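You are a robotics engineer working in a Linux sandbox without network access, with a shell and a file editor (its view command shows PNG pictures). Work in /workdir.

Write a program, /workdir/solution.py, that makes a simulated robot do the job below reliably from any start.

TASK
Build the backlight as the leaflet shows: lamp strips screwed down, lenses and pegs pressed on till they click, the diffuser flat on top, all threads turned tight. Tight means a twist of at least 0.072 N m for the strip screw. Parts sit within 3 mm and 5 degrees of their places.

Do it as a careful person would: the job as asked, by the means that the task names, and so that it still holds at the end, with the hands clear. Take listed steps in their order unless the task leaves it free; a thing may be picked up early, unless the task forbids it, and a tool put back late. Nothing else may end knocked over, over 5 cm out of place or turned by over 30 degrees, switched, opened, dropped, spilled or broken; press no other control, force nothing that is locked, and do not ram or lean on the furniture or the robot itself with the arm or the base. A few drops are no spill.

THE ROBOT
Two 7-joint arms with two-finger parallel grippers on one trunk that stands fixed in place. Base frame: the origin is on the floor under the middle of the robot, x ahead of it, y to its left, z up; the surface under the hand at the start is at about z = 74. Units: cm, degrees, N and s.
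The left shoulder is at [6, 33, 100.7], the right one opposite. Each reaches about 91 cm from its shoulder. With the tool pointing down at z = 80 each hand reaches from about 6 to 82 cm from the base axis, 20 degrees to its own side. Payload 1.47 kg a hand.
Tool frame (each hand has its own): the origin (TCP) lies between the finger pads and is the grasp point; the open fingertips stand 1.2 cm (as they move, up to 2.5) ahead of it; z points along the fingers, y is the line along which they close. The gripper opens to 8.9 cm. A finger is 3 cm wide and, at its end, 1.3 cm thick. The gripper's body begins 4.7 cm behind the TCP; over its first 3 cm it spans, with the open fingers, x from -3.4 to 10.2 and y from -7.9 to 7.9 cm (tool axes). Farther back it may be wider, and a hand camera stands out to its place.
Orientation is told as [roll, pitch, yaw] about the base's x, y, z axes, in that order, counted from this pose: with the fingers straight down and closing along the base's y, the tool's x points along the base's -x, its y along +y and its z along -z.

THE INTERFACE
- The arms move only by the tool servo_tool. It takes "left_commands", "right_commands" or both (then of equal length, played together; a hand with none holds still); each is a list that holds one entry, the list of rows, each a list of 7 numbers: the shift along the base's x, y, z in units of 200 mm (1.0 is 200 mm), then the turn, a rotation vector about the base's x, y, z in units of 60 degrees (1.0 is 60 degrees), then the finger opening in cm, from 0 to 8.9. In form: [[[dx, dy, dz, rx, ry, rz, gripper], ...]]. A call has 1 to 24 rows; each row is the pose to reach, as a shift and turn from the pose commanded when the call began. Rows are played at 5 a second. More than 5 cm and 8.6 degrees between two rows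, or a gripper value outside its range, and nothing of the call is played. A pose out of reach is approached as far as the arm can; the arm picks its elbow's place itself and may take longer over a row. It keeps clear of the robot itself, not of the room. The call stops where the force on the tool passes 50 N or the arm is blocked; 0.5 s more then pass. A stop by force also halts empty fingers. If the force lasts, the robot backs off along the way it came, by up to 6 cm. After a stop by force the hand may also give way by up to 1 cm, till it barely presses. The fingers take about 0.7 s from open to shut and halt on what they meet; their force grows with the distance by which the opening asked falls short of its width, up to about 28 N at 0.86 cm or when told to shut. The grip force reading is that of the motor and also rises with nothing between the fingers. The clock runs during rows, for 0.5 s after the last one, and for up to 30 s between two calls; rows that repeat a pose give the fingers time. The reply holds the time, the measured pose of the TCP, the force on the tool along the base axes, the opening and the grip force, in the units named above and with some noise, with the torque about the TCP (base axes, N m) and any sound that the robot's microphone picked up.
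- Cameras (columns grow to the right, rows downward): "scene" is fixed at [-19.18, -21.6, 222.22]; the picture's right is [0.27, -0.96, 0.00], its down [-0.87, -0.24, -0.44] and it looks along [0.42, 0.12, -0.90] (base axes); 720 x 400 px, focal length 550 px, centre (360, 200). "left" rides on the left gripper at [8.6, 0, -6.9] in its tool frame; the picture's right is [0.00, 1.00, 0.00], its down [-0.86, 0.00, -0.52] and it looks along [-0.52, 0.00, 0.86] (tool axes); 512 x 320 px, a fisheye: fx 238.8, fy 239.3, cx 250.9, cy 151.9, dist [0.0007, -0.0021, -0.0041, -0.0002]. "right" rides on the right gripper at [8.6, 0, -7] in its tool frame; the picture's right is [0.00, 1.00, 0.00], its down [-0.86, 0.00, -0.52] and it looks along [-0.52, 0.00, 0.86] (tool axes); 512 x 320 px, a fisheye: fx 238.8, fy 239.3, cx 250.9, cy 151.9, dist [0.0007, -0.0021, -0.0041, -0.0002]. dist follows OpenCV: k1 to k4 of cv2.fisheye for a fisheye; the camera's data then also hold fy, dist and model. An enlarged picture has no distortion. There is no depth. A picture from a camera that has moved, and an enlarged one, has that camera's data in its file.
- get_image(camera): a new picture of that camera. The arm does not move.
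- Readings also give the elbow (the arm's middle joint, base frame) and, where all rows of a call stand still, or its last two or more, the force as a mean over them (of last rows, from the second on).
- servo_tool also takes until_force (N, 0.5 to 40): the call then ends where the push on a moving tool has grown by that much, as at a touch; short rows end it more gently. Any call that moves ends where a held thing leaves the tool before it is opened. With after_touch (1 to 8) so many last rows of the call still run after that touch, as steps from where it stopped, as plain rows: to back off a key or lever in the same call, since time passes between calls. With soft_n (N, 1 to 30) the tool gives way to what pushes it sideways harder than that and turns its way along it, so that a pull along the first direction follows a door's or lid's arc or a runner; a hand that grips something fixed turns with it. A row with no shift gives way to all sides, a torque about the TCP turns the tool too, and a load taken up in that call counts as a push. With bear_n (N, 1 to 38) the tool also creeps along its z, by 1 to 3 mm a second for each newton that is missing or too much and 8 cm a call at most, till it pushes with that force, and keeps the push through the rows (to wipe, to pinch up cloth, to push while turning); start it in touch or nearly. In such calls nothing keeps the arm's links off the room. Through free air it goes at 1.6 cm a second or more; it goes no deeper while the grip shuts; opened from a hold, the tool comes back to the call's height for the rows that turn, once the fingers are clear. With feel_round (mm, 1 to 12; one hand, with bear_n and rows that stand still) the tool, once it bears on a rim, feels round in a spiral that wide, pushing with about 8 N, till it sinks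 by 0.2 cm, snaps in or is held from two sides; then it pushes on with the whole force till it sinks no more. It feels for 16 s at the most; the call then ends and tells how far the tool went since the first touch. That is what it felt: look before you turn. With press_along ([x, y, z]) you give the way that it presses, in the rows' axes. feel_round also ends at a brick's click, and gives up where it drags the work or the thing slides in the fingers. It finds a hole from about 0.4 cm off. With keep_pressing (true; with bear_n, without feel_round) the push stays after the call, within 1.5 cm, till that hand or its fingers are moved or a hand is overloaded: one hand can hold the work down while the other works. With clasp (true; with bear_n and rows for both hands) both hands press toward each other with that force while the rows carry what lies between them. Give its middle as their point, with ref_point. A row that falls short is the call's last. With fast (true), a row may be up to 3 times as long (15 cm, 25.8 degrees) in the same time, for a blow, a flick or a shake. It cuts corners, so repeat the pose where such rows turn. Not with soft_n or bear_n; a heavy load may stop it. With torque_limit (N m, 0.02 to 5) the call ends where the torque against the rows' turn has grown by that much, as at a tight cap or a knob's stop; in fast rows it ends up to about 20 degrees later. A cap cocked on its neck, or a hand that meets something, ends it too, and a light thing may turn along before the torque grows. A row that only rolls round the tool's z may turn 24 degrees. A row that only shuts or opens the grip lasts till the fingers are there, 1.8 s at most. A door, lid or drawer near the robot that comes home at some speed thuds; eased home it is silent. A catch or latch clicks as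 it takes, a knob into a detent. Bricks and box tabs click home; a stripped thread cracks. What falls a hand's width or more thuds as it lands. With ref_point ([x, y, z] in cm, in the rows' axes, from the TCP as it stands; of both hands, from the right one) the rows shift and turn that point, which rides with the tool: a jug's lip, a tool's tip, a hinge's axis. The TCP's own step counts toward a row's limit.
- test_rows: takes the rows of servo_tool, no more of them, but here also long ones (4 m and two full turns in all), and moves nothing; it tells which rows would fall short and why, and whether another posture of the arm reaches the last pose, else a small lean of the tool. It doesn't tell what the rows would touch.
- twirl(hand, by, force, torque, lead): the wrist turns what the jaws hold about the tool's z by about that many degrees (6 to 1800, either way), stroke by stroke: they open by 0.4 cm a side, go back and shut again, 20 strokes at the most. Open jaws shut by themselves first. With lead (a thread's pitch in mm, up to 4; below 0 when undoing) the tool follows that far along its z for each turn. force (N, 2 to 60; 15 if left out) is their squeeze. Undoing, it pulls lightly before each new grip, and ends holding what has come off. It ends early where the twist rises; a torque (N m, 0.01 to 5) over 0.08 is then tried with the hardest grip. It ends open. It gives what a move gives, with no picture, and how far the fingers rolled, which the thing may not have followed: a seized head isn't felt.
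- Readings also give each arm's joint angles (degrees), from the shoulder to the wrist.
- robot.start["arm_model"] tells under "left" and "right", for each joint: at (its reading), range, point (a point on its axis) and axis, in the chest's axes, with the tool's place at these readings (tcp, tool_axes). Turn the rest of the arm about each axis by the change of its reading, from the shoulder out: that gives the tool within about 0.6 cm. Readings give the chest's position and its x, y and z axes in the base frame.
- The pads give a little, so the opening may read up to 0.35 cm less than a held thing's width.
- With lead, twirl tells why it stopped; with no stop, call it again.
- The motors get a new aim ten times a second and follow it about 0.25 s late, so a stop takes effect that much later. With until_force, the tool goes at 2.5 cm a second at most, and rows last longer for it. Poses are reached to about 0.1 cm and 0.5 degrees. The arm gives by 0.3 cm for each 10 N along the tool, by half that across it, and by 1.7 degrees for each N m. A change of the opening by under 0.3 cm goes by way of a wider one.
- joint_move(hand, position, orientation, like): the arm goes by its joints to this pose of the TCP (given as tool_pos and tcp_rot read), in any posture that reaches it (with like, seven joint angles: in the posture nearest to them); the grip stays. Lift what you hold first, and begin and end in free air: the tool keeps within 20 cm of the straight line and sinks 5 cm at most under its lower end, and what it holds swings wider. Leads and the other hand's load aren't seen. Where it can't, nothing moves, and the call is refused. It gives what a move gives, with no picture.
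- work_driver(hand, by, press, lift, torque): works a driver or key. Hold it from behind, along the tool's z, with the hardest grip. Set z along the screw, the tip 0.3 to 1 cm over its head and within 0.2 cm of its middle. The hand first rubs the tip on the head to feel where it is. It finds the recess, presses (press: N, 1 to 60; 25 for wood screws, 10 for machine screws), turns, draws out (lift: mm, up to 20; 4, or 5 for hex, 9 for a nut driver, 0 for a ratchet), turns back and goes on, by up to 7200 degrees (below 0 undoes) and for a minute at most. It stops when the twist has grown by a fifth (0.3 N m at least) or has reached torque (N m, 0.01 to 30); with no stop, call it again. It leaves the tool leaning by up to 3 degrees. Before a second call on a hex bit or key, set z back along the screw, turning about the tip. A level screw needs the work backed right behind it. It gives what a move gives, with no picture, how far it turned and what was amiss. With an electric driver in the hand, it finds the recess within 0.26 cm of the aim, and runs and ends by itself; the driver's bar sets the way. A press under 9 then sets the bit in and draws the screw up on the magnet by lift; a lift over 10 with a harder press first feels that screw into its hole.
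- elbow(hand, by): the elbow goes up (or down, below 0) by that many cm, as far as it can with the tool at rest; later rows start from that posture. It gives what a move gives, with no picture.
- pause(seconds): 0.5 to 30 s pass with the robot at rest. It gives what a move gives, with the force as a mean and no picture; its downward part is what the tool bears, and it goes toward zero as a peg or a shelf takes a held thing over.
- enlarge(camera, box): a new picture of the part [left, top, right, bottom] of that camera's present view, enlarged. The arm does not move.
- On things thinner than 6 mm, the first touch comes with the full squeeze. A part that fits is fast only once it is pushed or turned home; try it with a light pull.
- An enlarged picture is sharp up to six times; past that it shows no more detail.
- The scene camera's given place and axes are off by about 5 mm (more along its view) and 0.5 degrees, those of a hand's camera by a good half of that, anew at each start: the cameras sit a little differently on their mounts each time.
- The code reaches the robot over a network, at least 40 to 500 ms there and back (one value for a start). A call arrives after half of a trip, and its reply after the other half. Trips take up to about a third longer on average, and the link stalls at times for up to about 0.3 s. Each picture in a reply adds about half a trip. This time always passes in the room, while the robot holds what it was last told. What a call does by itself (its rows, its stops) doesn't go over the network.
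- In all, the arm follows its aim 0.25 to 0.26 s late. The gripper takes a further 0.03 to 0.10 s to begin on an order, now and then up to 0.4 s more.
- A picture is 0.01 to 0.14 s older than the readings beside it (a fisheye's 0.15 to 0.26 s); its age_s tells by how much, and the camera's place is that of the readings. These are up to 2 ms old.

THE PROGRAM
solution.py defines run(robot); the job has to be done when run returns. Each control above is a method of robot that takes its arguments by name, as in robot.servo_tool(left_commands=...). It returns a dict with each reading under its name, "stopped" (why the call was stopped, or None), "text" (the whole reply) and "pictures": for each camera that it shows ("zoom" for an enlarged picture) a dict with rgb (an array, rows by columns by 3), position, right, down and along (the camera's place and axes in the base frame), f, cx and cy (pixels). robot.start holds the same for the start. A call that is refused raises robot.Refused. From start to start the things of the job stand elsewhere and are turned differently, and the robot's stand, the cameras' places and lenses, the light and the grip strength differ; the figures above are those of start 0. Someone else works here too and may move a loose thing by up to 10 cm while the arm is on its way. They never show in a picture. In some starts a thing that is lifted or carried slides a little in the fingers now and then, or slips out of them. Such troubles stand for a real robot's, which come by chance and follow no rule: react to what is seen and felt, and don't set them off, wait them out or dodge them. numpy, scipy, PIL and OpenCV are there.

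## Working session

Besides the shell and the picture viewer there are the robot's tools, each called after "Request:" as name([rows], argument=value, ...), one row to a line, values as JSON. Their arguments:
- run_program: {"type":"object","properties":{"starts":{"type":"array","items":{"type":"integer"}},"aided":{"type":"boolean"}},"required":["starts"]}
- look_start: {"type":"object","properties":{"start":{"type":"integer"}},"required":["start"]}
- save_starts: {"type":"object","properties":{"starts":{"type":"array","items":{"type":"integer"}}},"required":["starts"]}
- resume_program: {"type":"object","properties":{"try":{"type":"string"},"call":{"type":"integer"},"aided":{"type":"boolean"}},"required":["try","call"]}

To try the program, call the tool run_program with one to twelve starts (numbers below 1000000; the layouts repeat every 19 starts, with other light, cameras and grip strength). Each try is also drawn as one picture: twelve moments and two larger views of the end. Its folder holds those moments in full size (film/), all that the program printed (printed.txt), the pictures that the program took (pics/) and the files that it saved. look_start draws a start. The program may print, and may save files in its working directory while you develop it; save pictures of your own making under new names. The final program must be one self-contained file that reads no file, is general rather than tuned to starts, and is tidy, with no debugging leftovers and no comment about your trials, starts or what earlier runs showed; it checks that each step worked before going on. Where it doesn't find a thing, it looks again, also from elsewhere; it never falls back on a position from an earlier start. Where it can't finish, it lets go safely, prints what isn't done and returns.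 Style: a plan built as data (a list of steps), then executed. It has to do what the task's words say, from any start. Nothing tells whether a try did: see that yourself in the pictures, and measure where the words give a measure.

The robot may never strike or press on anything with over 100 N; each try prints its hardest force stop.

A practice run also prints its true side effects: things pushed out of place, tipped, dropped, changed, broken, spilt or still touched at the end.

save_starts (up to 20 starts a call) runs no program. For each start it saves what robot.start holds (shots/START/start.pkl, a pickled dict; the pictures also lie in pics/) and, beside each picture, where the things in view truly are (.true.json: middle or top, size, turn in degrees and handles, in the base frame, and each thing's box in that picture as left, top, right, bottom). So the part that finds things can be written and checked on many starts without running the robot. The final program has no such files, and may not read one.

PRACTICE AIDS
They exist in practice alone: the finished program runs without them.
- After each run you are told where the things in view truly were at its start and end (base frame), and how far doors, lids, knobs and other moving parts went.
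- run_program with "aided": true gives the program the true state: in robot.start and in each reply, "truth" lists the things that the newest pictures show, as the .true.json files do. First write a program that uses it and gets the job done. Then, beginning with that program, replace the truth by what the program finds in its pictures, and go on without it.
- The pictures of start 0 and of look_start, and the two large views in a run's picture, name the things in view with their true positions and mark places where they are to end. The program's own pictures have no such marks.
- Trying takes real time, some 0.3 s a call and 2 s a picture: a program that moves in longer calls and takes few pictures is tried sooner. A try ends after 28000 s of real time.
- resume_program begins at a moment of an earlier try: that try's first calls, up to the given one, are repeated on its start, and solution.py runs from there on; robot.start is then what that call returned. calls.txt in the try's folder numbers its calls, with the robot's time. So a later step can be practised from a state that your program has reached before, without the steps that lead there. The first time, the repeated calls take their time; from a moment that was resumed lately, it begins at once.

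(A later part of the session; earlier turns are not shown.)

```bash
cd /workdir; ls src src/final; wc -l src/final/*; cat src/final/a_vision.py src/final/b_things.py
```

```text
src:
core0.py
e1.py
e2.py
e3.py
e4.py
e5.py
e6.py
e7.py
final
sel.py
t1.py
t2.py
t3.py
t4.py

src/final:
a_vision.py
b_things.py
c_arm.py
d_job.py
e_take.py
f_steps.py
g_run.py
z_dev.py
  276 src/final/a_vision.py
   99 src/final/b_things.py
  198 src/final/c_arm.py
  264 src/final/d_job.py
  237 src/final/e_take.py
  383 src/final/f_steps.py
   47 src/final/g_run.py
   67 src/final/z_dev.py
 1571 total
"""Builds the television backlight: strips, screws, lenses, pegs and diffuser.

Things are found by fitting their edges to the hand cameras' pictures. The job is a list of steps
(see make_plan); each step checks its own result and is tried again after a mishap.
Lengths are in cm, angles in degrees and forces in N.
"""
from contextlib import suppress
from dataclasses import dataclass, field

import cv2
import numpy as np
from scipy.optimize import least_squares, minimize
from scipy.spatial.transform import Rotation

X, Y, Z = np.eye(3)


class Mishap(Exception):
    """A step did not go as it should."""


def check(condition, trouble):
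    if not condition:
        raise Mishap(trouble)


# ---------------------------------------------------------------- geometry

def unit(v):
    return v / np.linalg.norm(v, axis=-1, keepdims=True)


def wrap(angle, near=0.0):
    """The same angle, within half a turn of `near`."""
    return near + (angle - near + 180) % 360 - 180


def heading(angle):
    angle = np.radians(angle)
    return np.stack([np.cos(angle), np.sin(angle), 0 * angle], axis=-1)


def bearing(v):
    return np.degrees(np.arctan2(v[1], v[0]))


def apart(a, b):
    """Distance as seen from above."""
    return np.linalg.norm(np.asarray(a)[..., :2] - np.asarray(b)[..., :2], axis=-1)


def turn(vector):
    return Rotation.from_rotvec(vector, degrees=True).as_matrix()


class Frame:
    """A place and three axes (the columns of `axes`)."""

    def __init__(self, at=(0, 0, 0), axes=np.eye(3)):
        self.at, self.axes = np.array(at, float), axes

    def __call__(self, points):
        return self.at + np.asarray(points) @ self.axes.T

    def __matmul__(self, other):
        return Frame(self(other.at), self.axes @ other.axes)

    def local(self, points):
        return (np.asarray(points) - self.at) @ self.axes

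    def inverse(self):
        return Frame(self.local([0, 0, 0]), self.axes.T)

    def moved(self, shift=(0, 0, 0), rotation=(0, 0, 0)):
        return Frame(self.at + shift, turn(rotation) @ self.axes)

    @property
    def yaw(self):
        return bearing(self.axes[:, 0])

    @property
    def tilt(self):
        return float(np.degrees(np.arccos(np.clip(self.axes[2, 2], -1, 1))))


# ---------------------------------------------------------------- shapes

class Drawing:
    """Fixed edges: straight pieces, and level circles given as (x, y, z, radius)."""

    def __init__(self, lines=(), circles=(), pitch=0.5):
        points, tangents = [], []
        for a, b in np.array(lines, float):
            count = int(np.ceil(np.linalg.norm(b - a) / pitch))
            points += list(a + np.outer((np.arange(count) + 0.5) / count, b - a))
            tangents += [unit(b - a)] * count
        for *centre, radius in circles:
            points += [centre + radius * heading(a) for a in range(0, 360, 15)]
            tangents += [heading(a + 90) for a in range(0, 360, 15)]
        self.points, self.tangents = np.array(points), np.array(tangents)

    def edges(self, eye):
        return self.points, self.tangents


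class Turned:
    """A body of revolution about z, given by its profile of (radius, height) from the bottom up."""

    def __init__(self, profile):
        self.r, self.h = np.array(profile, float).T

    def edges(self, eye, count=48):
        """Points and tangents of the rims and outlines that show from `eye`."""
        r, h, dr, dh = self.r, self.h, np.diff(self.r), np.diff(self.h)
        toward, distance = bearing(eye), apart(eye, [0, 0])
        angles = np.arange(count) * 360 / count
        spokes = heading(toward + angles)
        limit = dh * r[:-1] + dr * (eye[2] - h[:-1])
        facing = np.outer(dh * distance, np.cos(np.radians(angles))) > limit[:, None]
        points, tangents = [], []
        for i in range(1, len(r) - 1):
            shown = (facing[i - 1] | facing[i]) & (np.arange(count) % round(r.max() / r[i]) == 0)
            points += list(spokes[shown] * r[i] + Z * h[i])
            tangents += list(np.cross(Z, spokes[shown]))
        for i in np.flatnonzero(abs(limit) < abs(dh * distance)):
            graze = np.degrees(np.arccos(limit[i] / (dh[i] * distance)))
            foreshortened = np.hypot(dr[i], dh[i]) * distance / np.linalg.norm(eye)
            pieces = round(foreshortened * count / (2 * np.pi * r.max()))
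            for spoke in heading(toward + graze), heading(toward - graze):
                for share in (np.arange(pieces) + 0.5) / max(pieces, 1):
                    points.append(spoke * (r[i] + share * dr[i]) + Z * (h[i] + share * dh[i]))
                    tangents.append(unit(spoke * dr[i] + Z * dh[i]))
        points, tangents = np.array(points), np.array(tangents)
        rays = points + unit(eye - points) * np.linspace(0.03, 3, 60)[:, None, None]
        body = np.interp(rays[..., 2], h + np.arange(len(h)) * 1e-6, r, 0, 0)
        clear = (apart(rays, [0, 0]) > body - 0.02).all(axis=0)
        return points[clear], tangents[clear]


def chain(corners, z):
    return [((*a, z), (*b, z)) for a, b in zip(corners, corners[1:])]


def rectangle(half_x, half_y, z):
    return chain([(half_x, half_y), (-half_x, half_y), (-half_x, -half_y), (half_x, -half_y),
                  (half_x, half_y)], z)


# ---------------------------------------------------------------- pictures

def sample(image, pixels):
    flat = np.reshape(pixels, (-1, pixels.shape[-2], 2)).astype(np.float32)
    values = cv2.remap(image, flat[..., 0], flat[..., 1], cv2.INTER_LINEAR)
    return values.reshape(*pixels.shape[:-1], -1)


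class View:
    """A picture and its camera; `fix` (a shift and a turn) corrects how the camera is mounted."""

    FAINT = 0.03  # an edge with this contrast counts half

    def __init__(self, picture, fix=np.zeros(6)):
        self.picture, self.rgb, self.tensors = picture, picture["rgb"], {}
        axes = np.c_[picture["right"], picture["down"], picture["along"]]
        self.camera = Frame(picture["position"], axes) @ Frame(fix[:3], turn(fix[3:]))

    def project(self, points):
        p, seen = self.picture, self.camera.local(points)
        if p.get("model") == "fisheye":
            off_axis = apart(seen, [0, 0]) + 1e-9
            angle = np.arctan2(off_axis, seen[..., 2])
            scale = angle * np.polyval([*p["dist"][::-1], 1], angle ** 2) / off_axis
            return seen[..., :2] * scale[..., None] * [p["f"], p["fy"]] + [p["cx"], p["cy"]]
        return seen[..., :2] / np.maximum(seen[..., 2:], 0.1) * p["f"] + [p["cx"], p["cy"]]

    def cast(self, pixels, z):
        """The points at height z that these pixels of an undistorted picture show."""
        p = self.picture
        flat = (np.asarray(pixels, float) - [p["cx"], p["cy"]]) / p["f"]
        rays = np.concatenate([flat, np.ones_like(flat[..., :1])], axis=-1) @ self.camera.axes.T
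        return self.camera.at + rays * (z - self.camera.at[2]) / rays[..., 2:]

    def scale(self, point):
        """Pixels per cm at this point."""
        return self.picture["f"] / np.linalg.norm(point - self.camera.at)

    def shows(self, points, margin=0):
        pixels, size = self.project(points), np.array(self.rgb.shape[1::-1])
        return ((pixels > margin) & (pixels < size - 1 - margin)).all(axis=-1)

    def from_above(self, centre, size, grain):
        """The square round `centre` as a camera at the same place would see it, looking down."""
        eye, count = self.camera.at, int(size / grain)
        cx, cy = (count - 1) / 2 + (eye - centre)[:2] * [1, -1] / grain
        flat = View(dict(rgb=None, position=eye, right=X, down=-Y, along=-Z,
                         f=(eye[2] - centre[2]) / grain, cx=cx, cy=cy))
        ground = flat.cast(np.mgrid[:count, :count].T, centre[2])
        blur = max(0.3, 0.4 * grain * self.scale(centre))
        flat.rgb = sample(cv2.GaussianBlur(self.rgb, (0, 0), blur), self.project(ground))
        return flat

    def tensor(self, blur):
        """For each pixel: the edge's doubled direction (two numbers) and its squared contrast."""
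        if blur not in self.tensors:
            shade = cv2.GaussianBlur(np.log(self.rgb.astype(np.float32) + 20), (0, 0), blur)
            gx, gy = (cv2.Sobel(shade, -1, *d) * (0.31 * blur) for d in ((1, 0), (0, 1)))
            parts = gx * gx - gy * gy, 2 * gx * gy, gx * gx + gy * gy
            self.tensors[blur] = np.dstack([part.mean(axis=2) for part in parts]).astype("f")
        return self.tensors[blur]

    def trace(self, points, tangents):
        """Where these edges lie in the picture, and the doubled directions of their normals."""
        pixels = self.project(points)
        dx, dy = unit(self.project(points + 0.01 * tangents) - pixels).T
        return pixels, np.c_[dy * dy - dx * dx, -2 * dx * dy]

    def contrast(self, points, tangents, blur):
        """How strong an edge the picture has along each of these edges."""
        pixels, normals = self.trace(points, tangents)
        found = sample(self.tensor(blur), pixels)
        return np.sqrt(np.abs(found[:, 2] + (found[:, :2] * normals).sum(axis=1)) / 2)

    def match(self, shape, frame):
        """From 0 (chance) to 1: how well the picture's edges run along those of the shape."""
        points, tangents = shape.edges(frame.local(self.camera.at))
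        shown = self.shows(frame(points))
        if shown.mean() < 0.3:
            return 0.0
        pixels, normals = self.trace(frame(points[shown]), tangents[shown] @ frame.axes.T)
        found = sample(self.tensor(1.5), pixels)
        return np.mean((found[:, :2] * normals).sum(axis=1) / (found[:, 2] + self.FAINT ** 2))


def search(view, shape, postures, centre, size, grain, least):
    """Where in the square round `centre` the shape may be: (match, frame), the best first."""
    outlines = [shape.edges(Frame(centre, axes).local(view.camera.at)) for axes in postures]
    reach = int(max(np.linalg.norm(points, axis=1).max() for points, _ in outlines) / grain) + 4
    flat = view.from_above(centre, size + 2 * reach * grain, grain)
    tensor = flat.tensor(1.0)
    directions = tensor[..., :2] / (tensor[..., 2:] + np.float32(View.FAINT ** 2))
    maps = []
    for axes, (points, tangents) in zip(postures, outlines):
        pixels, normals = flat.trace(centre + points @ axes.T, tangents @ axes.T)
        columns, rows = np.rint(pixels - flat.project(centre) + reach).astype(int).T
        stencil = np.zeros((2 * reach + 1, 2 * reach + 1, 2), np.float32)
        np.add.at(stencil, (rows.clip(0, 2 * reach), columns.clip(0, 2 * reach)), normals)
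        maps.append(cv2.matchTemplate(directions, stencil / len(points), cv2.TM_CCORR))
    best, which = np.max(maps, axis=0), np.argmax(maps, axis=0)
    peaks = np.argwhere((best >= cv2.dilate(best, np.ones((7, 7)))) & (best > least))
    found = [(best[row, column],
              Frame(flat.cast([column + reach, row + reach], centre[2]),
                    postures[which[row, column]])) for row, column in peaks]
    return sorted(found, key=lambda item: -item[0])


def refine(views, shape, frame, shifts=(X, Y), turns=(), blurs=(4.0, 2.0, 1.2)):
    """Moves the frame along `shifts` and about `turns` till the shape's edges fit the views."""
    for blur in blurs:
        outlines = [shape.edges(frame.local(view.camera.at)) for view in views]
        step = blur / min(view.scale(frame.at) for view in views)
        lever = np.radians(np.linalg.norm(outlines[0][0], axis=1).max())
        basis = step * np.array([[*s, 0, 0, 0] for s in shifts]
                                + [[0, 0, 0, *(t / lever)] for t in turns])

        def misfit(amounts):
            trial = frame.moved(*np.split(amounts @ basis, 2))
            edges = [view.contrast(trial(points), tangents @ trial.axes.T, blur)
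                     for view, (points, tangents) in zip(views, outlines)]
            return 1e-3 * amounts @ amounts - np.mean([np.log(e + 0.03).mean() for e in edges])

        simplex = np.vstack([np.zeros(len(basis)), 0.7 * np.eye(len(basis))])
        options = dict(initial_simplex=simplex, xatol=0.04, fatol=1.0)
        best = minimize(misfit, simplex[0], method="Nelder-Mead", options=options).x
        frame = frame.moved(*np.split(best @ basis, 2))
    return frame

# ---------------------------------------------------------------- the things of the job

# The pan's frame lies on the middle of its floor; x runs toward the strips' connectors.
PAN_HALF, PAN_WALL = (18.05, 11.3), 1.3
PAN_FLOOR = 0.88  # above the table
PAN_RIM, PAN_GUIDES = 2.32, 3.2  # above the floor
LANES = (4.5, -4.5)
LEDS = (-10.0, -3.6, 3.6, 10.0)
PINS = (-13.2, 12.0)
PEG_HOLES = (-12.5, -4.5, 4.5, 12.5)
PAN_HOLES = [(0, y, 0) for y in LANES] + [(x, 0, 0) for x in PEG_HOLES]
STRIP_WIDTH, STRIP_TOP, LED_TOP = 1.8, 0.2, 0.46
CONNECTOR, CONNECTOR_WIDTH = Frame([13.75, 0, 0.12]), 1.5  # where fingertips take it
DIFFUSER_HALF, DIFFUSER_THICKNESS = (17.45, 10.7), 0.2


def rim_piece(x, y):
    """The top of the pan's wall at one corner, up to the notches in the sides next to it."""
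    outer, inner = PAN_HALF, np.subtract(PAN_HALF, PAN_WALL)
    corners = [(2.5, inner[1]), inner, (inner[0], 2.5), (outer[0], 2.5), outer, (2.5, outer[1])]
    return chain(np.multiply(corners + corners[:1] * (y < 0), [x, y]).tolist(), PAN_RIM)


PAN = Drawing([line for x in (1, -1) for y in (1, -1) for line in rim_piece(x, y)])
HOLE = Drawing(circles=[(0, 0, 0, 0.25)])
LED = Drawing(circles=[(0, 0, 0, 0.36)])
# The frames of a strip and of the diffuser lie on the middles of their upper faces.
STRIP = Drawing(rectangle(14.5, STRIP_WIDTH / 2, 0), [(x, 0, 0, 0.25) for x in (0, *PINS)]
                + [(x, 0, LED_TOP - STRIP_TOP, 0.36) for x in LEDS])
DIFFUSER = Drawing(rectangle(*DIFFUSER_HALF, 0))


class Part(Turned):
    """A sort of small part. Its frame lies on its axis, in the middle of its widest piece."""

    def __init__(self, name, profile, tint, brightness, bite, mark, mark_z, seat_z):
        r, h = np.array(profile).T
        body = h[r == r.max()]
        super().__init__(np.c_[r, h - body.mean()])
        self.name, self.radius, self.foot = name, r.max(), body.mean()
        self.half_body = np.ptp(body) / 2
        self.tint, self.brightness = tint, brightness  # log of red and of blue to green; green
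        self.bite = bite  # how far the fingertips reach past the frame
        self.mark, self.mark_z = mark, mark_z  # what shows where it goes, and how high in the pan
        self.seat_z = seat_z + self.foot  # the height of its frame in the pan when it is home

    def depth(self, frame):
        """How far its lowest point lies under its frame."""
        tilt = np.radians(frame.tilt)
        return (self.r * np.sin(tilt) - self.h * np.cos(tilt)).max()

    def covers(self, points, margin):
        """Which of these points, given in its frame, lie within the margin of it."""
        heights = self.h + np.arange(len(self.h)) * 1e-6
        radii = [np.interp(points[:, 2] + d, heights, self.r, -9, -9) for d in (-margin, 0, margin)]
        return apart(points, [0, 0]) < np.max(radii, axis=0) + margin

    def likeness(self, view, frame):
        """The match of the edges, less what is wrong with the colour."""
        spots = self.radius * np.linspace(0.3, 0.85, 36)[:, None] * heading(np.arange(36) * 50)
        colour = np.median(sample(view.rgb, view.project(frame(spots))), axis=0)
        red, green, blue = np.log(colour + 10)
        low, high = np.log(np.add(self.brightness, 10))
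        wrong = apart([red - green, blue - green], self.tint) + max(0, low - green, green - high)
        return view.match(self, frame) - 3 * max(0, wrong - 0.13)


LENS = Part("lens", [(0, 0), (0.88, 0), (0.88, 0.68), (0.745, 0.86), (0, 0.86)],
            tint=(-0.09, 0.0), brightness=(70, 255), bite=0.08,
            mark=LED, mark_z=LED_TOP, seat_z=STRIP_TOP)
PEG = Part("peg", [(0, 0), (0.25, 0), (0.25, 0.6), (0.65, 0.6), (0.65, 1.5), (0.29, 1.5),
                   (0.07, 2.8), (0, 2.8)],
           tint=(0.11, -0.39), brightness=(50, 255), bite=0.25,
           mark=HOLE, mark_z=0, seat_z=-0.6)
SCREW = Part("screw", [(0, 0), (0.25, 0), (0.25, 0.65), (0.44, 0.65), (0.44, 1.0), (0.35, 1.1),
                       (0.28, 1.1), (0, 1.1)],
             tint=(-0.02, 0.02), brightness=(0, 75), bite=0.22,
             mark=HOLE, mark_z=STRIP_TOP, seat_z=STRIP_TOP - 0.65)


def spun(first, last, step):
    return [turn(Z * angle) for angle in np.arange(first, last, step)]


UPRIGHT, INVERTED = [np.eye(3)], [turn(X * 180)]
LEANING = [axes @ turn(Y * 20) for axes in spun(0, 360, 45)]
LYING = [axes @ turn(Y * 90) for axes in spun(0, 360, 20)]
ANY_POSTURE = UPRIGHT + INVERTED + LYING


def is_upright(frame):
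    return frame.tilt < 40


def is_standing(frame):
    """Upright or upside down."""
    return abs(frame.tilt - 90) > 50
```

```bash
cd /workdir; cat src/final/c_arm.py src/final/d_job.py
```

```text
# ---------------------------------------------------------------- an arm

OPEN = 8.9
FINGER_HALF_WIDTH, FINGER_THICKNESS = 1.6, 0.9
FLIP = np.diag([1.0, -1.0, -1.0])


def tip_length(opening):
    """How far the fingertips stand ahead of the TCP."""
    return 5.5 * np.sqrt(1 - ((opening - 1.8) / 11) ** 2) - 3.0


def downward(at, yaw):
    """The tool pointing down, with its camera on the side toward `yaw`."""
    return Frame(at, turn(Z * yaw) @ FLIP)


class Arm:
    """Moves one arm. A pose is x, y, z, roll, pitch and a yaw that counts the wrist's windings."""

    WRIST_RANGE = 155  # either way, with the tool pointing down

    def __init__(self, robot, side):
        self.robot, self.side, self.sign = robot, side, 1 if side == "left" else -1
        self.shoulder = np.array([6.0, 33.0 * self.sign, 100.7])
        self.fix = np.zeros(6)  # the correction of its camera's mounting
        self.grip = OPEN
        self.load = self.held = None  # the shape in the fingers, and its frame in the tool's
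        self.lean = 0  # the tool's lean at which that thing can be set down
        self.clicked = False
        self.read(robot.start)
        self.eye = View(robot.get_image(camera=side)["pictures"][side])
        self.eye.camera = self.tool.inverse() @ self.eye.camera

    def read(self, reply):
        self.reply = reply  #D
        at, angles, joints, self.opening = (
            reply[f"{self.side}_{name}"] for name in ("tool_pos", "tcp_rot", "joint angles", "opening"))
        turned = Rotation.from_euler("xyz", angles, degrees=True).as_matrix()
        self.tool = Frame(at, turned @ np.diag([-1.0, 1.0, -1.0]))
        self.pose = self.pose_of(self.tool, self.sign * joints[6])
        self.clicked |= "heard: snap" in reply["text"]

    def outward(self, point):
        return bearing(point - self.shoulder)

    def pose_of(self, tool, winding=None):
        """The wrist is wound least with the tool down, but far round with the hand lying flat."""
        roll, pitch, yaw = Rotation.from_matrix(tool.axes @ FLIP).as_euler("xyz", degrees=True)
        if winding is None:
            winding = 170 * self.sign * (abs(roll) > 30)
        return np.r_[tool.at, roll, pitch, wrap(yaw, self.outward(tool.at) + winding)]

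    def margin(self, *points):
        """By how much the worst of these points lies within the reach of the upright tool."""
        distance = apart(points, self.shoulder)
        return min(distance.min() - 23, 71 - distance.max())

    def can_face(self, tool):
        return abs(wrap(tool.yaw - self.outward(tool.at))) < self.WRIST_RANGE

    def rows(self, poses, grips=None):
        turns = Rotation.from_euler("xyz", np.array(poses)[:, 3:], degrees=True)
        turns = turns * Rotation.from_euler("xyz", self.pose[3:], degrees=True).inv()
        shifts = np.array(poses)[:, :3] - self.pose[:3]
        grips = grips or [self.grip] * len(poses)
        rows = np.c_[shifts / 20, turns.as_rotvec(degrees=True) / 60, grips]
        return {f"{self.side}_commands": [rows.tolist()]}

    def servo(self, poses, grips=None, **options):
        """Plays one call; tells whether it ended at the force or the torque that was asked."""
        try:
            reply = self.robot.servo_tool(**self.rows(poses, grips), **options)
        except self.robot.Refused as refusal:
            raise Mishap(f"the {self.side} arm's move was refused: {refusal}")
        self.read(reply)
        self.say(options) if options or reply["stopped"] or "heard" in reply["text"] else None  #D
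        dropped = "left the tool" in reply["text"]
        if self.load and (dropped or self.opening < self.grip + 0.1):
            self.load = None
            raise Mishap(f"the {self.side} hand lost what it held")
        if dropped:  # the robot tells late of a loss that is known already
            return self.servo(poses, grips, **options)
        check(not reply["stopped"] or "asked" in reply["stopped"], reply["stopped"])
        return bool(reply["stopped"])

    def follow(self, stops, step=4.5, swing=8.0, rest=1, **options):
        """Goes through these poses; tells whether it ended early, as `options` ask."""
        while True:
            poses = [self.pose]
            for stop in stops:
                change = stop - poses[-1]
                count = max(0.5, np.linalg.norm(change[:3]) / step, abs(change[3:]).sum() / swing)
                poses += list(np.linspace(poses[-1], stop, int(np.ceil(count)) + 1)[1:])
            poses = poses[1:] + poses[-1:] * rest
            batch, stops = (poses, []) if len(poses) <= 24 else (poses[:20], poses[20:len(poses) - rest])
            if self.servo(batch, **options):
                return True
            miss = batch[-1] - self.pose
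            check(np.linalg.norm(miss[:3]) < 2 and abs(wrap(miss[3:])).max() < 20,
                  f"the {self.side} arm fell short")
            if not stops:
                return False

    def move(self, *tools, **options):
        return self.follow([self.pose_of(tool) for tool in tools], **options)

    def shift(self, vector, **options):
        return self.follow([self.pose + np.r_[vector, 0, 0, 0]], **options)

    def route(self, tool, height):
        """Up to `height` at least, across with little lean and wide of the shoulder, and down."""
        end = self.pose_of(tool)
        start, over = self.pose.copy(), end.copy()
        top = max(start[2], end[2], height)
        start[2], over[2] = np.clip([start[2] + 6, end[2] + 6], height, top)
        first, last = (np.r_[p[:4], np.clip(p[4], -20, 1), p[5]] for p in (start, over))
        middle = np.r_[(first + last)[:2] / 2, top, (first + last)[3:] / 2]
        lack = min(32, apart([start, over], self.shoulder).mean()) - apart(middle, self.shoulder)
        middle[:3] += heading(self.outward(middle[:3])) * max(0, lack)
        stops = [start, first, middle, last, over, end]
        return [a for a, b in zip(stops, stops[1:]) if (a != b).any()] + [end]

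    def travel(self, tool, height, grip=None):
        self.grip = self.grip if grip is None else grip
        self.follow(self.route(tool, height), rest=2)

    def carry(self, tool, height):
        self.follow(self.route(tool, height), step=3, rest=2)

    def reaches(self, *tools):
        """Asks the robot whether the arm can go to the first pose and on through the others."""
        stops = [self.pose, *self.route(tools[0], 0), *map(self.pose_of, tools[1:])]
        poses = [pose for a, b in zip(stops, stops[1:]) for pose in np.linspace(a, b, 4)[1:]]
        reply = self.robot.test_rows(**self.rows(poses))
        return "would fall short" not in reply["text"]

    def settle(self, tool, within=0.05):
        """Creeps onto the pose, since the joints stick a little."""
        for _ in range(6):
            miss = self.pose_of(tool) - self.pose
            if np.linalg.norm(miss * [1, 1, 0.5, 0.05, 0.05, 0.1]) < within:
                break
            self.follow([self.pose + 0.6 * miss], rest=0)
        log("   settled", _, self.pose_of(tool) - self.pose)  #D
        check(np.linalg.norm(tool.at - self.tool.at) < 0.25, f"the {self.side} arm is held up")

    def set_grip(self, opening):
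        self.grip = opening
        self.servo([self.pose] * 3)

    def grasp(self, shape, frame, width):
        """Shuts on the thing at `frame`, which the fingers then centre."""
        self.held = self.tool.inverse() @ frame
        self.held.at[1] *= abs(self.held.at[1]) > 0.3
        self.set_grip(max(0, width - 1.0))
        log("   grasp", self.opening, width, self.held.at)  #D
        if abs(self.opening - width) > min(0.2, width / 2):
            self.release(width + 1.0)
            raise Mishap("the fingers did not shut on the thing as they should")
        self.load = shape

    def lift(self):
        if self.shift(Z * 3, step=1.0, until_force=8):
            self.release(self.opening + 1.0)
            raise Mishap("it does not come loose")

    def release(self, opening):
        self.load = None
        self.set_grip(opening)

    def zoom(self, point, size):
        """An enlarged picture of about `size` cm round the point."""
        point = self.tool.local(point)
        middle, half = self.eye.project(point), max(16, size * self.eye.scale(point) / 2)
        limits = np.tile(self.eye.rgb.shape[1::-1], 2)
        box = np.rint(np.r_[middle - half, middle + half].clip(0, limits)).astype(int)
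        check((box[2:] - box[:2]).min() > 10, "the place to look at is out of sight")
        reply = self.robot.enlarge(camera=self.side, box=box.tolist())
        return View(reply["pictures"]["zoom"], self.fix)

    def peer(self, point, distance):
        """Brings the camera straight over the point, with the wrist at a comfortable place."""
        def effort(yaw):
            wrist = point - 11 * heading(yaw)
            return (max(0, abs(apart(wrist, self.shoulder) - 47) - 9) + max(0, 30 - wrist[0])
                    + abs(yaw - self.pose[5]) / 60)

        yaw = min(self.outward(point) + np.arange(-120, 121, 15), key=effort)
        axes = turn(Z * yaw) @ turn(Y * -19) @ FLIP
        tool = Frame(point + Z * distance - axes @ self.eye.camera.at, axes)
        self.travel(tool, 0, None if self.load else OPEN)

    def park(self):
        spot = self.shoulder + [24, 22 * self.sign, 0]
        self.travel(downward(spot, self.outward(spot)), 0)


# ---------------------------------------------------------------- the workplace

@dataclass
class Sighting:
    shape: object
    frame: Frame
    likeness: float
    blocked: list = field(default_factory=list)  # where the fingertips were kept from going


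def sight(view, shape, frame, size, least, postures=UPRIGHT):
    """The shape's frame in the square round where it is expected, or None."""
    grain = 1.6 / view.scale(frame.at)
    found = search(view, shape, [axes @ frame.axes for axes in postures], frame.at, size, grain, 0.2)
    fits = [refine([view], shape, guess, turns=[Z] * (len(postures) > 1), blurs=(2.0, 1.2))
            for _, guess in found[:3]]
    best = max(fits, key=lambda fit: view.match(shape, fit), default=None)
    note("sight", [view], shape, best, frame) if size != 2.4 else None  #D
    return best if best and view.match(shape, best) > least else None


def with_slope(views, shape, frame):
    """The frame of a long thing, with its height and slope refined if that fits clearly better."""
    fits = [frame] + [refine(views, shape, frame, (X, Y, Z), [frame.axes[:, 1], Z], blurs)
                      for blurs in ((2.0, 1.2), (4.0, 2.0, 1.2))]
    return max(fits, key=lambda fit: views[-1].match(shape, fit) + 0.05 * (fit is frame))


def fit_part(views, part, frame):
    """Refines a part's frame, either way round; leaning or upside down only if that fits better."""
    shifts = (X, Y, Z) if len(views) > 1 else (X, Y)
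    fits = []
    for guess in frame, frame @ Frame(axes=INVERTED[0]):
        if is_standing(guess):
            plumb = Frame(guess.at, (UPRIGHT if is_upright(guess) else INVERTED)[0])
            fits.append(refine(views, part, plumb, shifts))
        if is_upright(guess):
            fits.append(refine(views, part, guess, shifts, (X, Y), (6.0, 3.0, 1.5)))
        if not is_standing(guess):
            turns = [Z, unit(np.cross(Z, guess.axes[:, 2]))][:len(views)]
            fits.append(refine(views, part, guess, shifts, turns))
    log("      fits", [(round(fit.tilt), round(np.mean([view.match(part, fit) for view in views]), 2).item()) for fit in fits]) if len(views) > 1 else None  #D
    return max(fits, key=lambda fit: np.mean([view.match(part, fit) for view in views]) - doubt(fit))


def doubt(frame):
    """By how much a part must fit better in this posture than upright."""
    return np.interp(frame.tilt, [0, 1, 7, 40, 180], [0, 1, 0.08, 0.05, 0.04])


def identify(view, part, ground):
    """The frame of such a part near this point of the ground, however it lies, or None."""
    fits = []
    for postures in UPRIGHT, LEANING, LYING:
        middle = ground + Z * part.depth(Frame(axes=postures[0]))
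        fits += [fit_part([view], part, guess)
                 for _, guess in search(view, part, postures, middle, 3, 0.035, 0.3)[:1]]
    best = max(fits, key=lambda fit: part.likeness(view, fit) - doubt(fit), default=None)
    note("identify", [view], part, best)  #D
    return best if best and part.likeness(view, best) > 0.55 else None


def crossing(views, points):
    """The point nearest to the lines of sight from each view through its point."""
    across = [np.eye(3) - np.outer(ray, ray)
              for ray in (unit(point - view.camera.at) for view, point in zip(views, points))]
    return np.linalg.solve(sum(across), sum(a @ point for a, point in zip(across, points)))


class Bench:
    """Knows where things are, and finds them."""

    def __init__(self, robot):
        self.robot = robot
        self.left, self.right = self.arms = Arm(robot, "left"), Arm(robot, "right")
        self.active = None
        self.table = 74.0
        self.pan = None
        self.trouble = None  # where the last mishap happened
        self.wanted = {STRIP: len(LANES), SCREW: len(LANES), LENS: len(LANES) * len(LEDS),
                       PEG: len(PEG_HOLES)}
        self.fitted = []  # shapes, with their places in the pan
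        self.sightings, self.mistaken, self.surveys = [], [], 0

    @property
    def clear_height(self):
        """The height of the TCP at which the fingers and their load pass over everything."""
        return self.table + 8.0

    def use(self, arm):
        """Parks the other arm, if that one was at work."""
        for other in self.arms:
            if other is not arm and self.active in (other, None):
                other.park()
        self.active = arm
        return arm

    def arm_for(self, *points):
        """The arm that reaches these points best; the one at work, if it does so easily."""
        return max(self.arms, key=lambda arm: min(arm.margin(*points), 5) + (arm is self.active))

    def look_down(self, point, distance):
        """Brings the camera of an empty hand straight over the point; gives that arm."""
        arm = self.arm_for(point)
        arm = self.use(self.other(arm) if arm.load else arm)
        arm.peer(point, distance)
        return arm

    def other(self, arm):
        return self.left if arm is self.right else self.right

    def locate(self, shape, postures, first, height):
        """The frame of a large thing that lies at about this height over the table.

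        It is looked for where a mishap has just been, from over `first`, then all over the table.
        """
        lookouts = sorted(([x, y] for x in (36, 52) for y in range(-60, 61, 20)),
                          key=lambda spot: apart(spot, first))
        for spot in [self.trouble] * (self.trouble is not None) + [first, *lookouts]:
            spot = np.r_[spot[:2], self.table]
            view = self.look_down(spot, 37).zoom(spot, 48)
            fits = [refine([view], shape, frame, turns=[Z], blurs=(2.0, 1.2)) for _, frame in
                    search(view, shape, postures, spot + Z * height, 30, 0.2, 0.25)[:6]]
            fits = [fit for fit in fits if not self.is_taken(shape, fit.at)]
            best = max(fits, key=lambda fit: view.match(shape, fit), default=None)
            if best and shape is not PAN:
                best = with_slope([view], shape, best)
            note("locate", [view], shape, best)  #D
            if best and view.match(shape, best) > 0.55:
                return best
        raise Mishap("it was not found")

    def marks(self):
        """The round things that show in the pan: fitted parts, and the holes that are still open."""
        parts = [(*(place + Z * shape.half_body), shape.radius)
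                 for shape, place in self.fitted if shape is not STRIP]
        holes = [(*hole, 0.25) for hole in PAN_HOLES if all(apart(hole, part) > 1 for part in parts)]
        marks = Drawing(circles=parts + holes)
        marks.name = "PAN_MARKS"  #D
        return marks

    def find_pan(self):
        """Finds the pan's rim in a wide view, then the marks on its floor in a close one."""
        self.trouble = None
        pan = self.locate(PAN, spun(-135, -44, 2), self.pan.at if self.pan else (42, -14), PAN_FLOOR)
        view = self.active.zoom(pan.at, 28)
        self.pan = sight(view, self.marks(), pan, 4, 0.4, spun(-1, 1.1, 0.5)) or pan
        return view

    def feel_floor(self):
        """Takes the heights from a touch on the pan's floor."""
        arm = self.use(self.arm_for(self.pan.at))
        arm.travel(downward(self.pan.at + Z * 4.5, arm.outward(self.pan.at)), self.clear_height, 0)
        check(arm.shift(Z * -4, step=0.2, until_force=3), "the pan's floor was not felt")
        floor = arm.tool.at[2] - tip_length(arm.opening)
        log("floor", floor)  #D
        arm.shift(Z * 5)
        self.table, self.pan.at[2] = floor - PAN_FLOOR, floor

    def calibrate(self, arm):
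        """Corrects the mounting of the arm's camera by the pan's holes, seen from several sides."""
        self.use(arm)
        seen = []
        for along, height, side in (-4, 18, 0), (-1, 9, 0), (-6, 9, 100), (-11, 9, 0), (-6, 9, -100):
            middle = self.pan([along, 0, 0])
            arm.travel(downward(middle + Z * height, arm.outward(middle) + side), 0, OPEN)
            view = arm.zoom(middle, 17)
            for hole in PAN_HOLES:
                if view.shows(self.pan(hole), margin=30):
                    found = sight(view, HOLE, Frame(self.pan(hole)), 2.4, 0.6)
                    seen += [(view, hole, view.project(found.at))] if found else []
        check(len(seen) >= 12, f"the {arm.side} camera saw too few of the pan's holes")

        def pan_of(x):
            return self.pan.moved([x[6], x[7], 0], Z * x[8])

        def misfits(x):
            errors = [(View(view.picture, x[:6]).project(pan_of(x)(hole)) - pixel)
                      / view.scale(self.pan(hole)) / 0.02 for view, hole, pixel in seen]
            return np.r_[np.ravel(errors), x[:6] / 0.4]

        fit = least_squares(misfits, least_squares(misfits, np.zeros(9)).x, loss="cauchy")
        log("calibrated", arm.side, len(seen), fit.x, np.sort(abs(fit.fun))[[len(fit.fun) // 2, -5, -1]] * 0.02)  #D
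        check(np.median(abs(fit.fun)) < 2, f"the {arm.side} camera's pictures disagree")
        arm.fix, self.pan = fit.x[:6], pan_of(fit.x)

    def is_taken(self, shape, point):
        """Whether what is seen there is a fitted part, or something that was mistaken for one."""
        known = [(fitted, self.pan(place)) for fitted, place in self.fitted] + self.mistaken
        return any(other is shape and apart(point, at) < (3 if shape is STRIP else 0.8)
                   for other, at in known)

    def is_known(self, shape, point):
        return self.is_taken(shape, point) or any(
            s.shape is shape and apart(s.frame.at, point) < 1.3 for s in self.sightings)

    def scan(self, spot, postures):
        """Looks for loose parts round a spot of the table, in four enlarged pictures."""
        spot = np.r_[spot[:2], self.table]
        arm = self.look_down(spot, 32)
        for tile in [spot + [x, y, 0] for x in (-6.7, 6.7) for y in (-6.7, 6.7)]:
            view = arm.zoom(tile, 18)
            for part in filter(self.wanted.get, (SCREW, LENS, PEG)):
                middle = np.r_[tile[:2], self.ground(tile) + part.foot]
                hits = search(view, part, postures, middle, 15, part.radius / 11, 0.45)
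                for _, frame in sorted(hits, key=lambda hit: -part.likeness(view, hit[1]))[:8]:
                    if not self.is_known(part, frame.at) and part.likeness(view, frame) > 0.3:
                        turns = [] if is_standing(frame) else [Z]
                        frame = refine([view], part, frame, turns=turns, blurs=[1.5])
                        likeness = part.likeness(view, frame) - 2 * doubt(frame)
                        note("scan", [view], part, frame) if likeness > 0.5 else None  #D
                        self.sightings += [Sighting(part, frame, likeness)] * int(likeness > 0.5)

    def survey(self):
        """Scans the table till all parts are seen; the next time from other places, and harder."""
        shift = [(0, 0), (-4, 8), (3, -8)][self.surveys % 3]
        postures = ANY_POSTURE if self.surveys else UPRIGHT
        self.surveys += 1
        self.sightings, self.mistaken = [], []
        for x, beside in (33, 16), (33, 40), (59, 40), (59, 16), (59, -8), (33, -8), (33, -32), (59, -32):
            self.scan(np.add([x, self.pan.at[1] + beside], shift), postures)
            sure = [s.shape for s in self.sightings if s.likeness > 0.68]
            if all(sure.count(part) >= self.wanted[part] for part in (SCREW, LENS, PEG)):
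                break
        report(self)  #D

    def next_sighting(self, shape):
        """Of the likeliest sightings: one in the pan, where it is in the way, or the leftmost."""
        def likeliest():
            ranked = sorted((s for s in self.sightings if s.shape is shape), key=lambda s: -s.likeness)
            return [s for s in ranked[:self.wanted[shape]] if s.likeness > ranked[0].likeness - 0.3]

        if not likeliest():
            self.survey()
        check(likeliest(), "no loose one was found")
        return max(likeliest(), key=lambda s: (self.in_pan(s.frame.at), s.frame.at[1]))

    def in_pan(self, point):
        return bool((abs(self.pan.local(point)[:2]) < PAN_HALF).all())

    def in_wall(self, points):
        """Which of these points lie in the pan's wall, taken as high as its corner guides."""
        points = self.pan.local(points)
        beyond = (abs(points[:, :2]) - PAN_HALF).max(axis=1)
        return (beyond > -PAN_WALL) & (beyond < 0) & (points[:, 2] < PAN_GUIDES)

    def ground(self, point):
        """About how high a thing stands there."""
        return self.pan.at[2] if self.in_pan(point) else self.table + 0.2

    def forget(self, sighting):
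        self.sightings = [s for s in self.sightings if s.shape is not sighting.shape
                          or apart(s.frame.at, sighting.frame.at) > 1.3]

    def confirm(self, sighting, frame):
        """Notes where the thing is now; if it isn't there, it is not to be looked for there again."""
        if frame is None:
            self.forget(sighting)
            self.mistaken.append((sighting.shape, sighting.frame.at))
            raise Mishap("it is not where it was seen")
        sighting.frame = frame
        return frame
```

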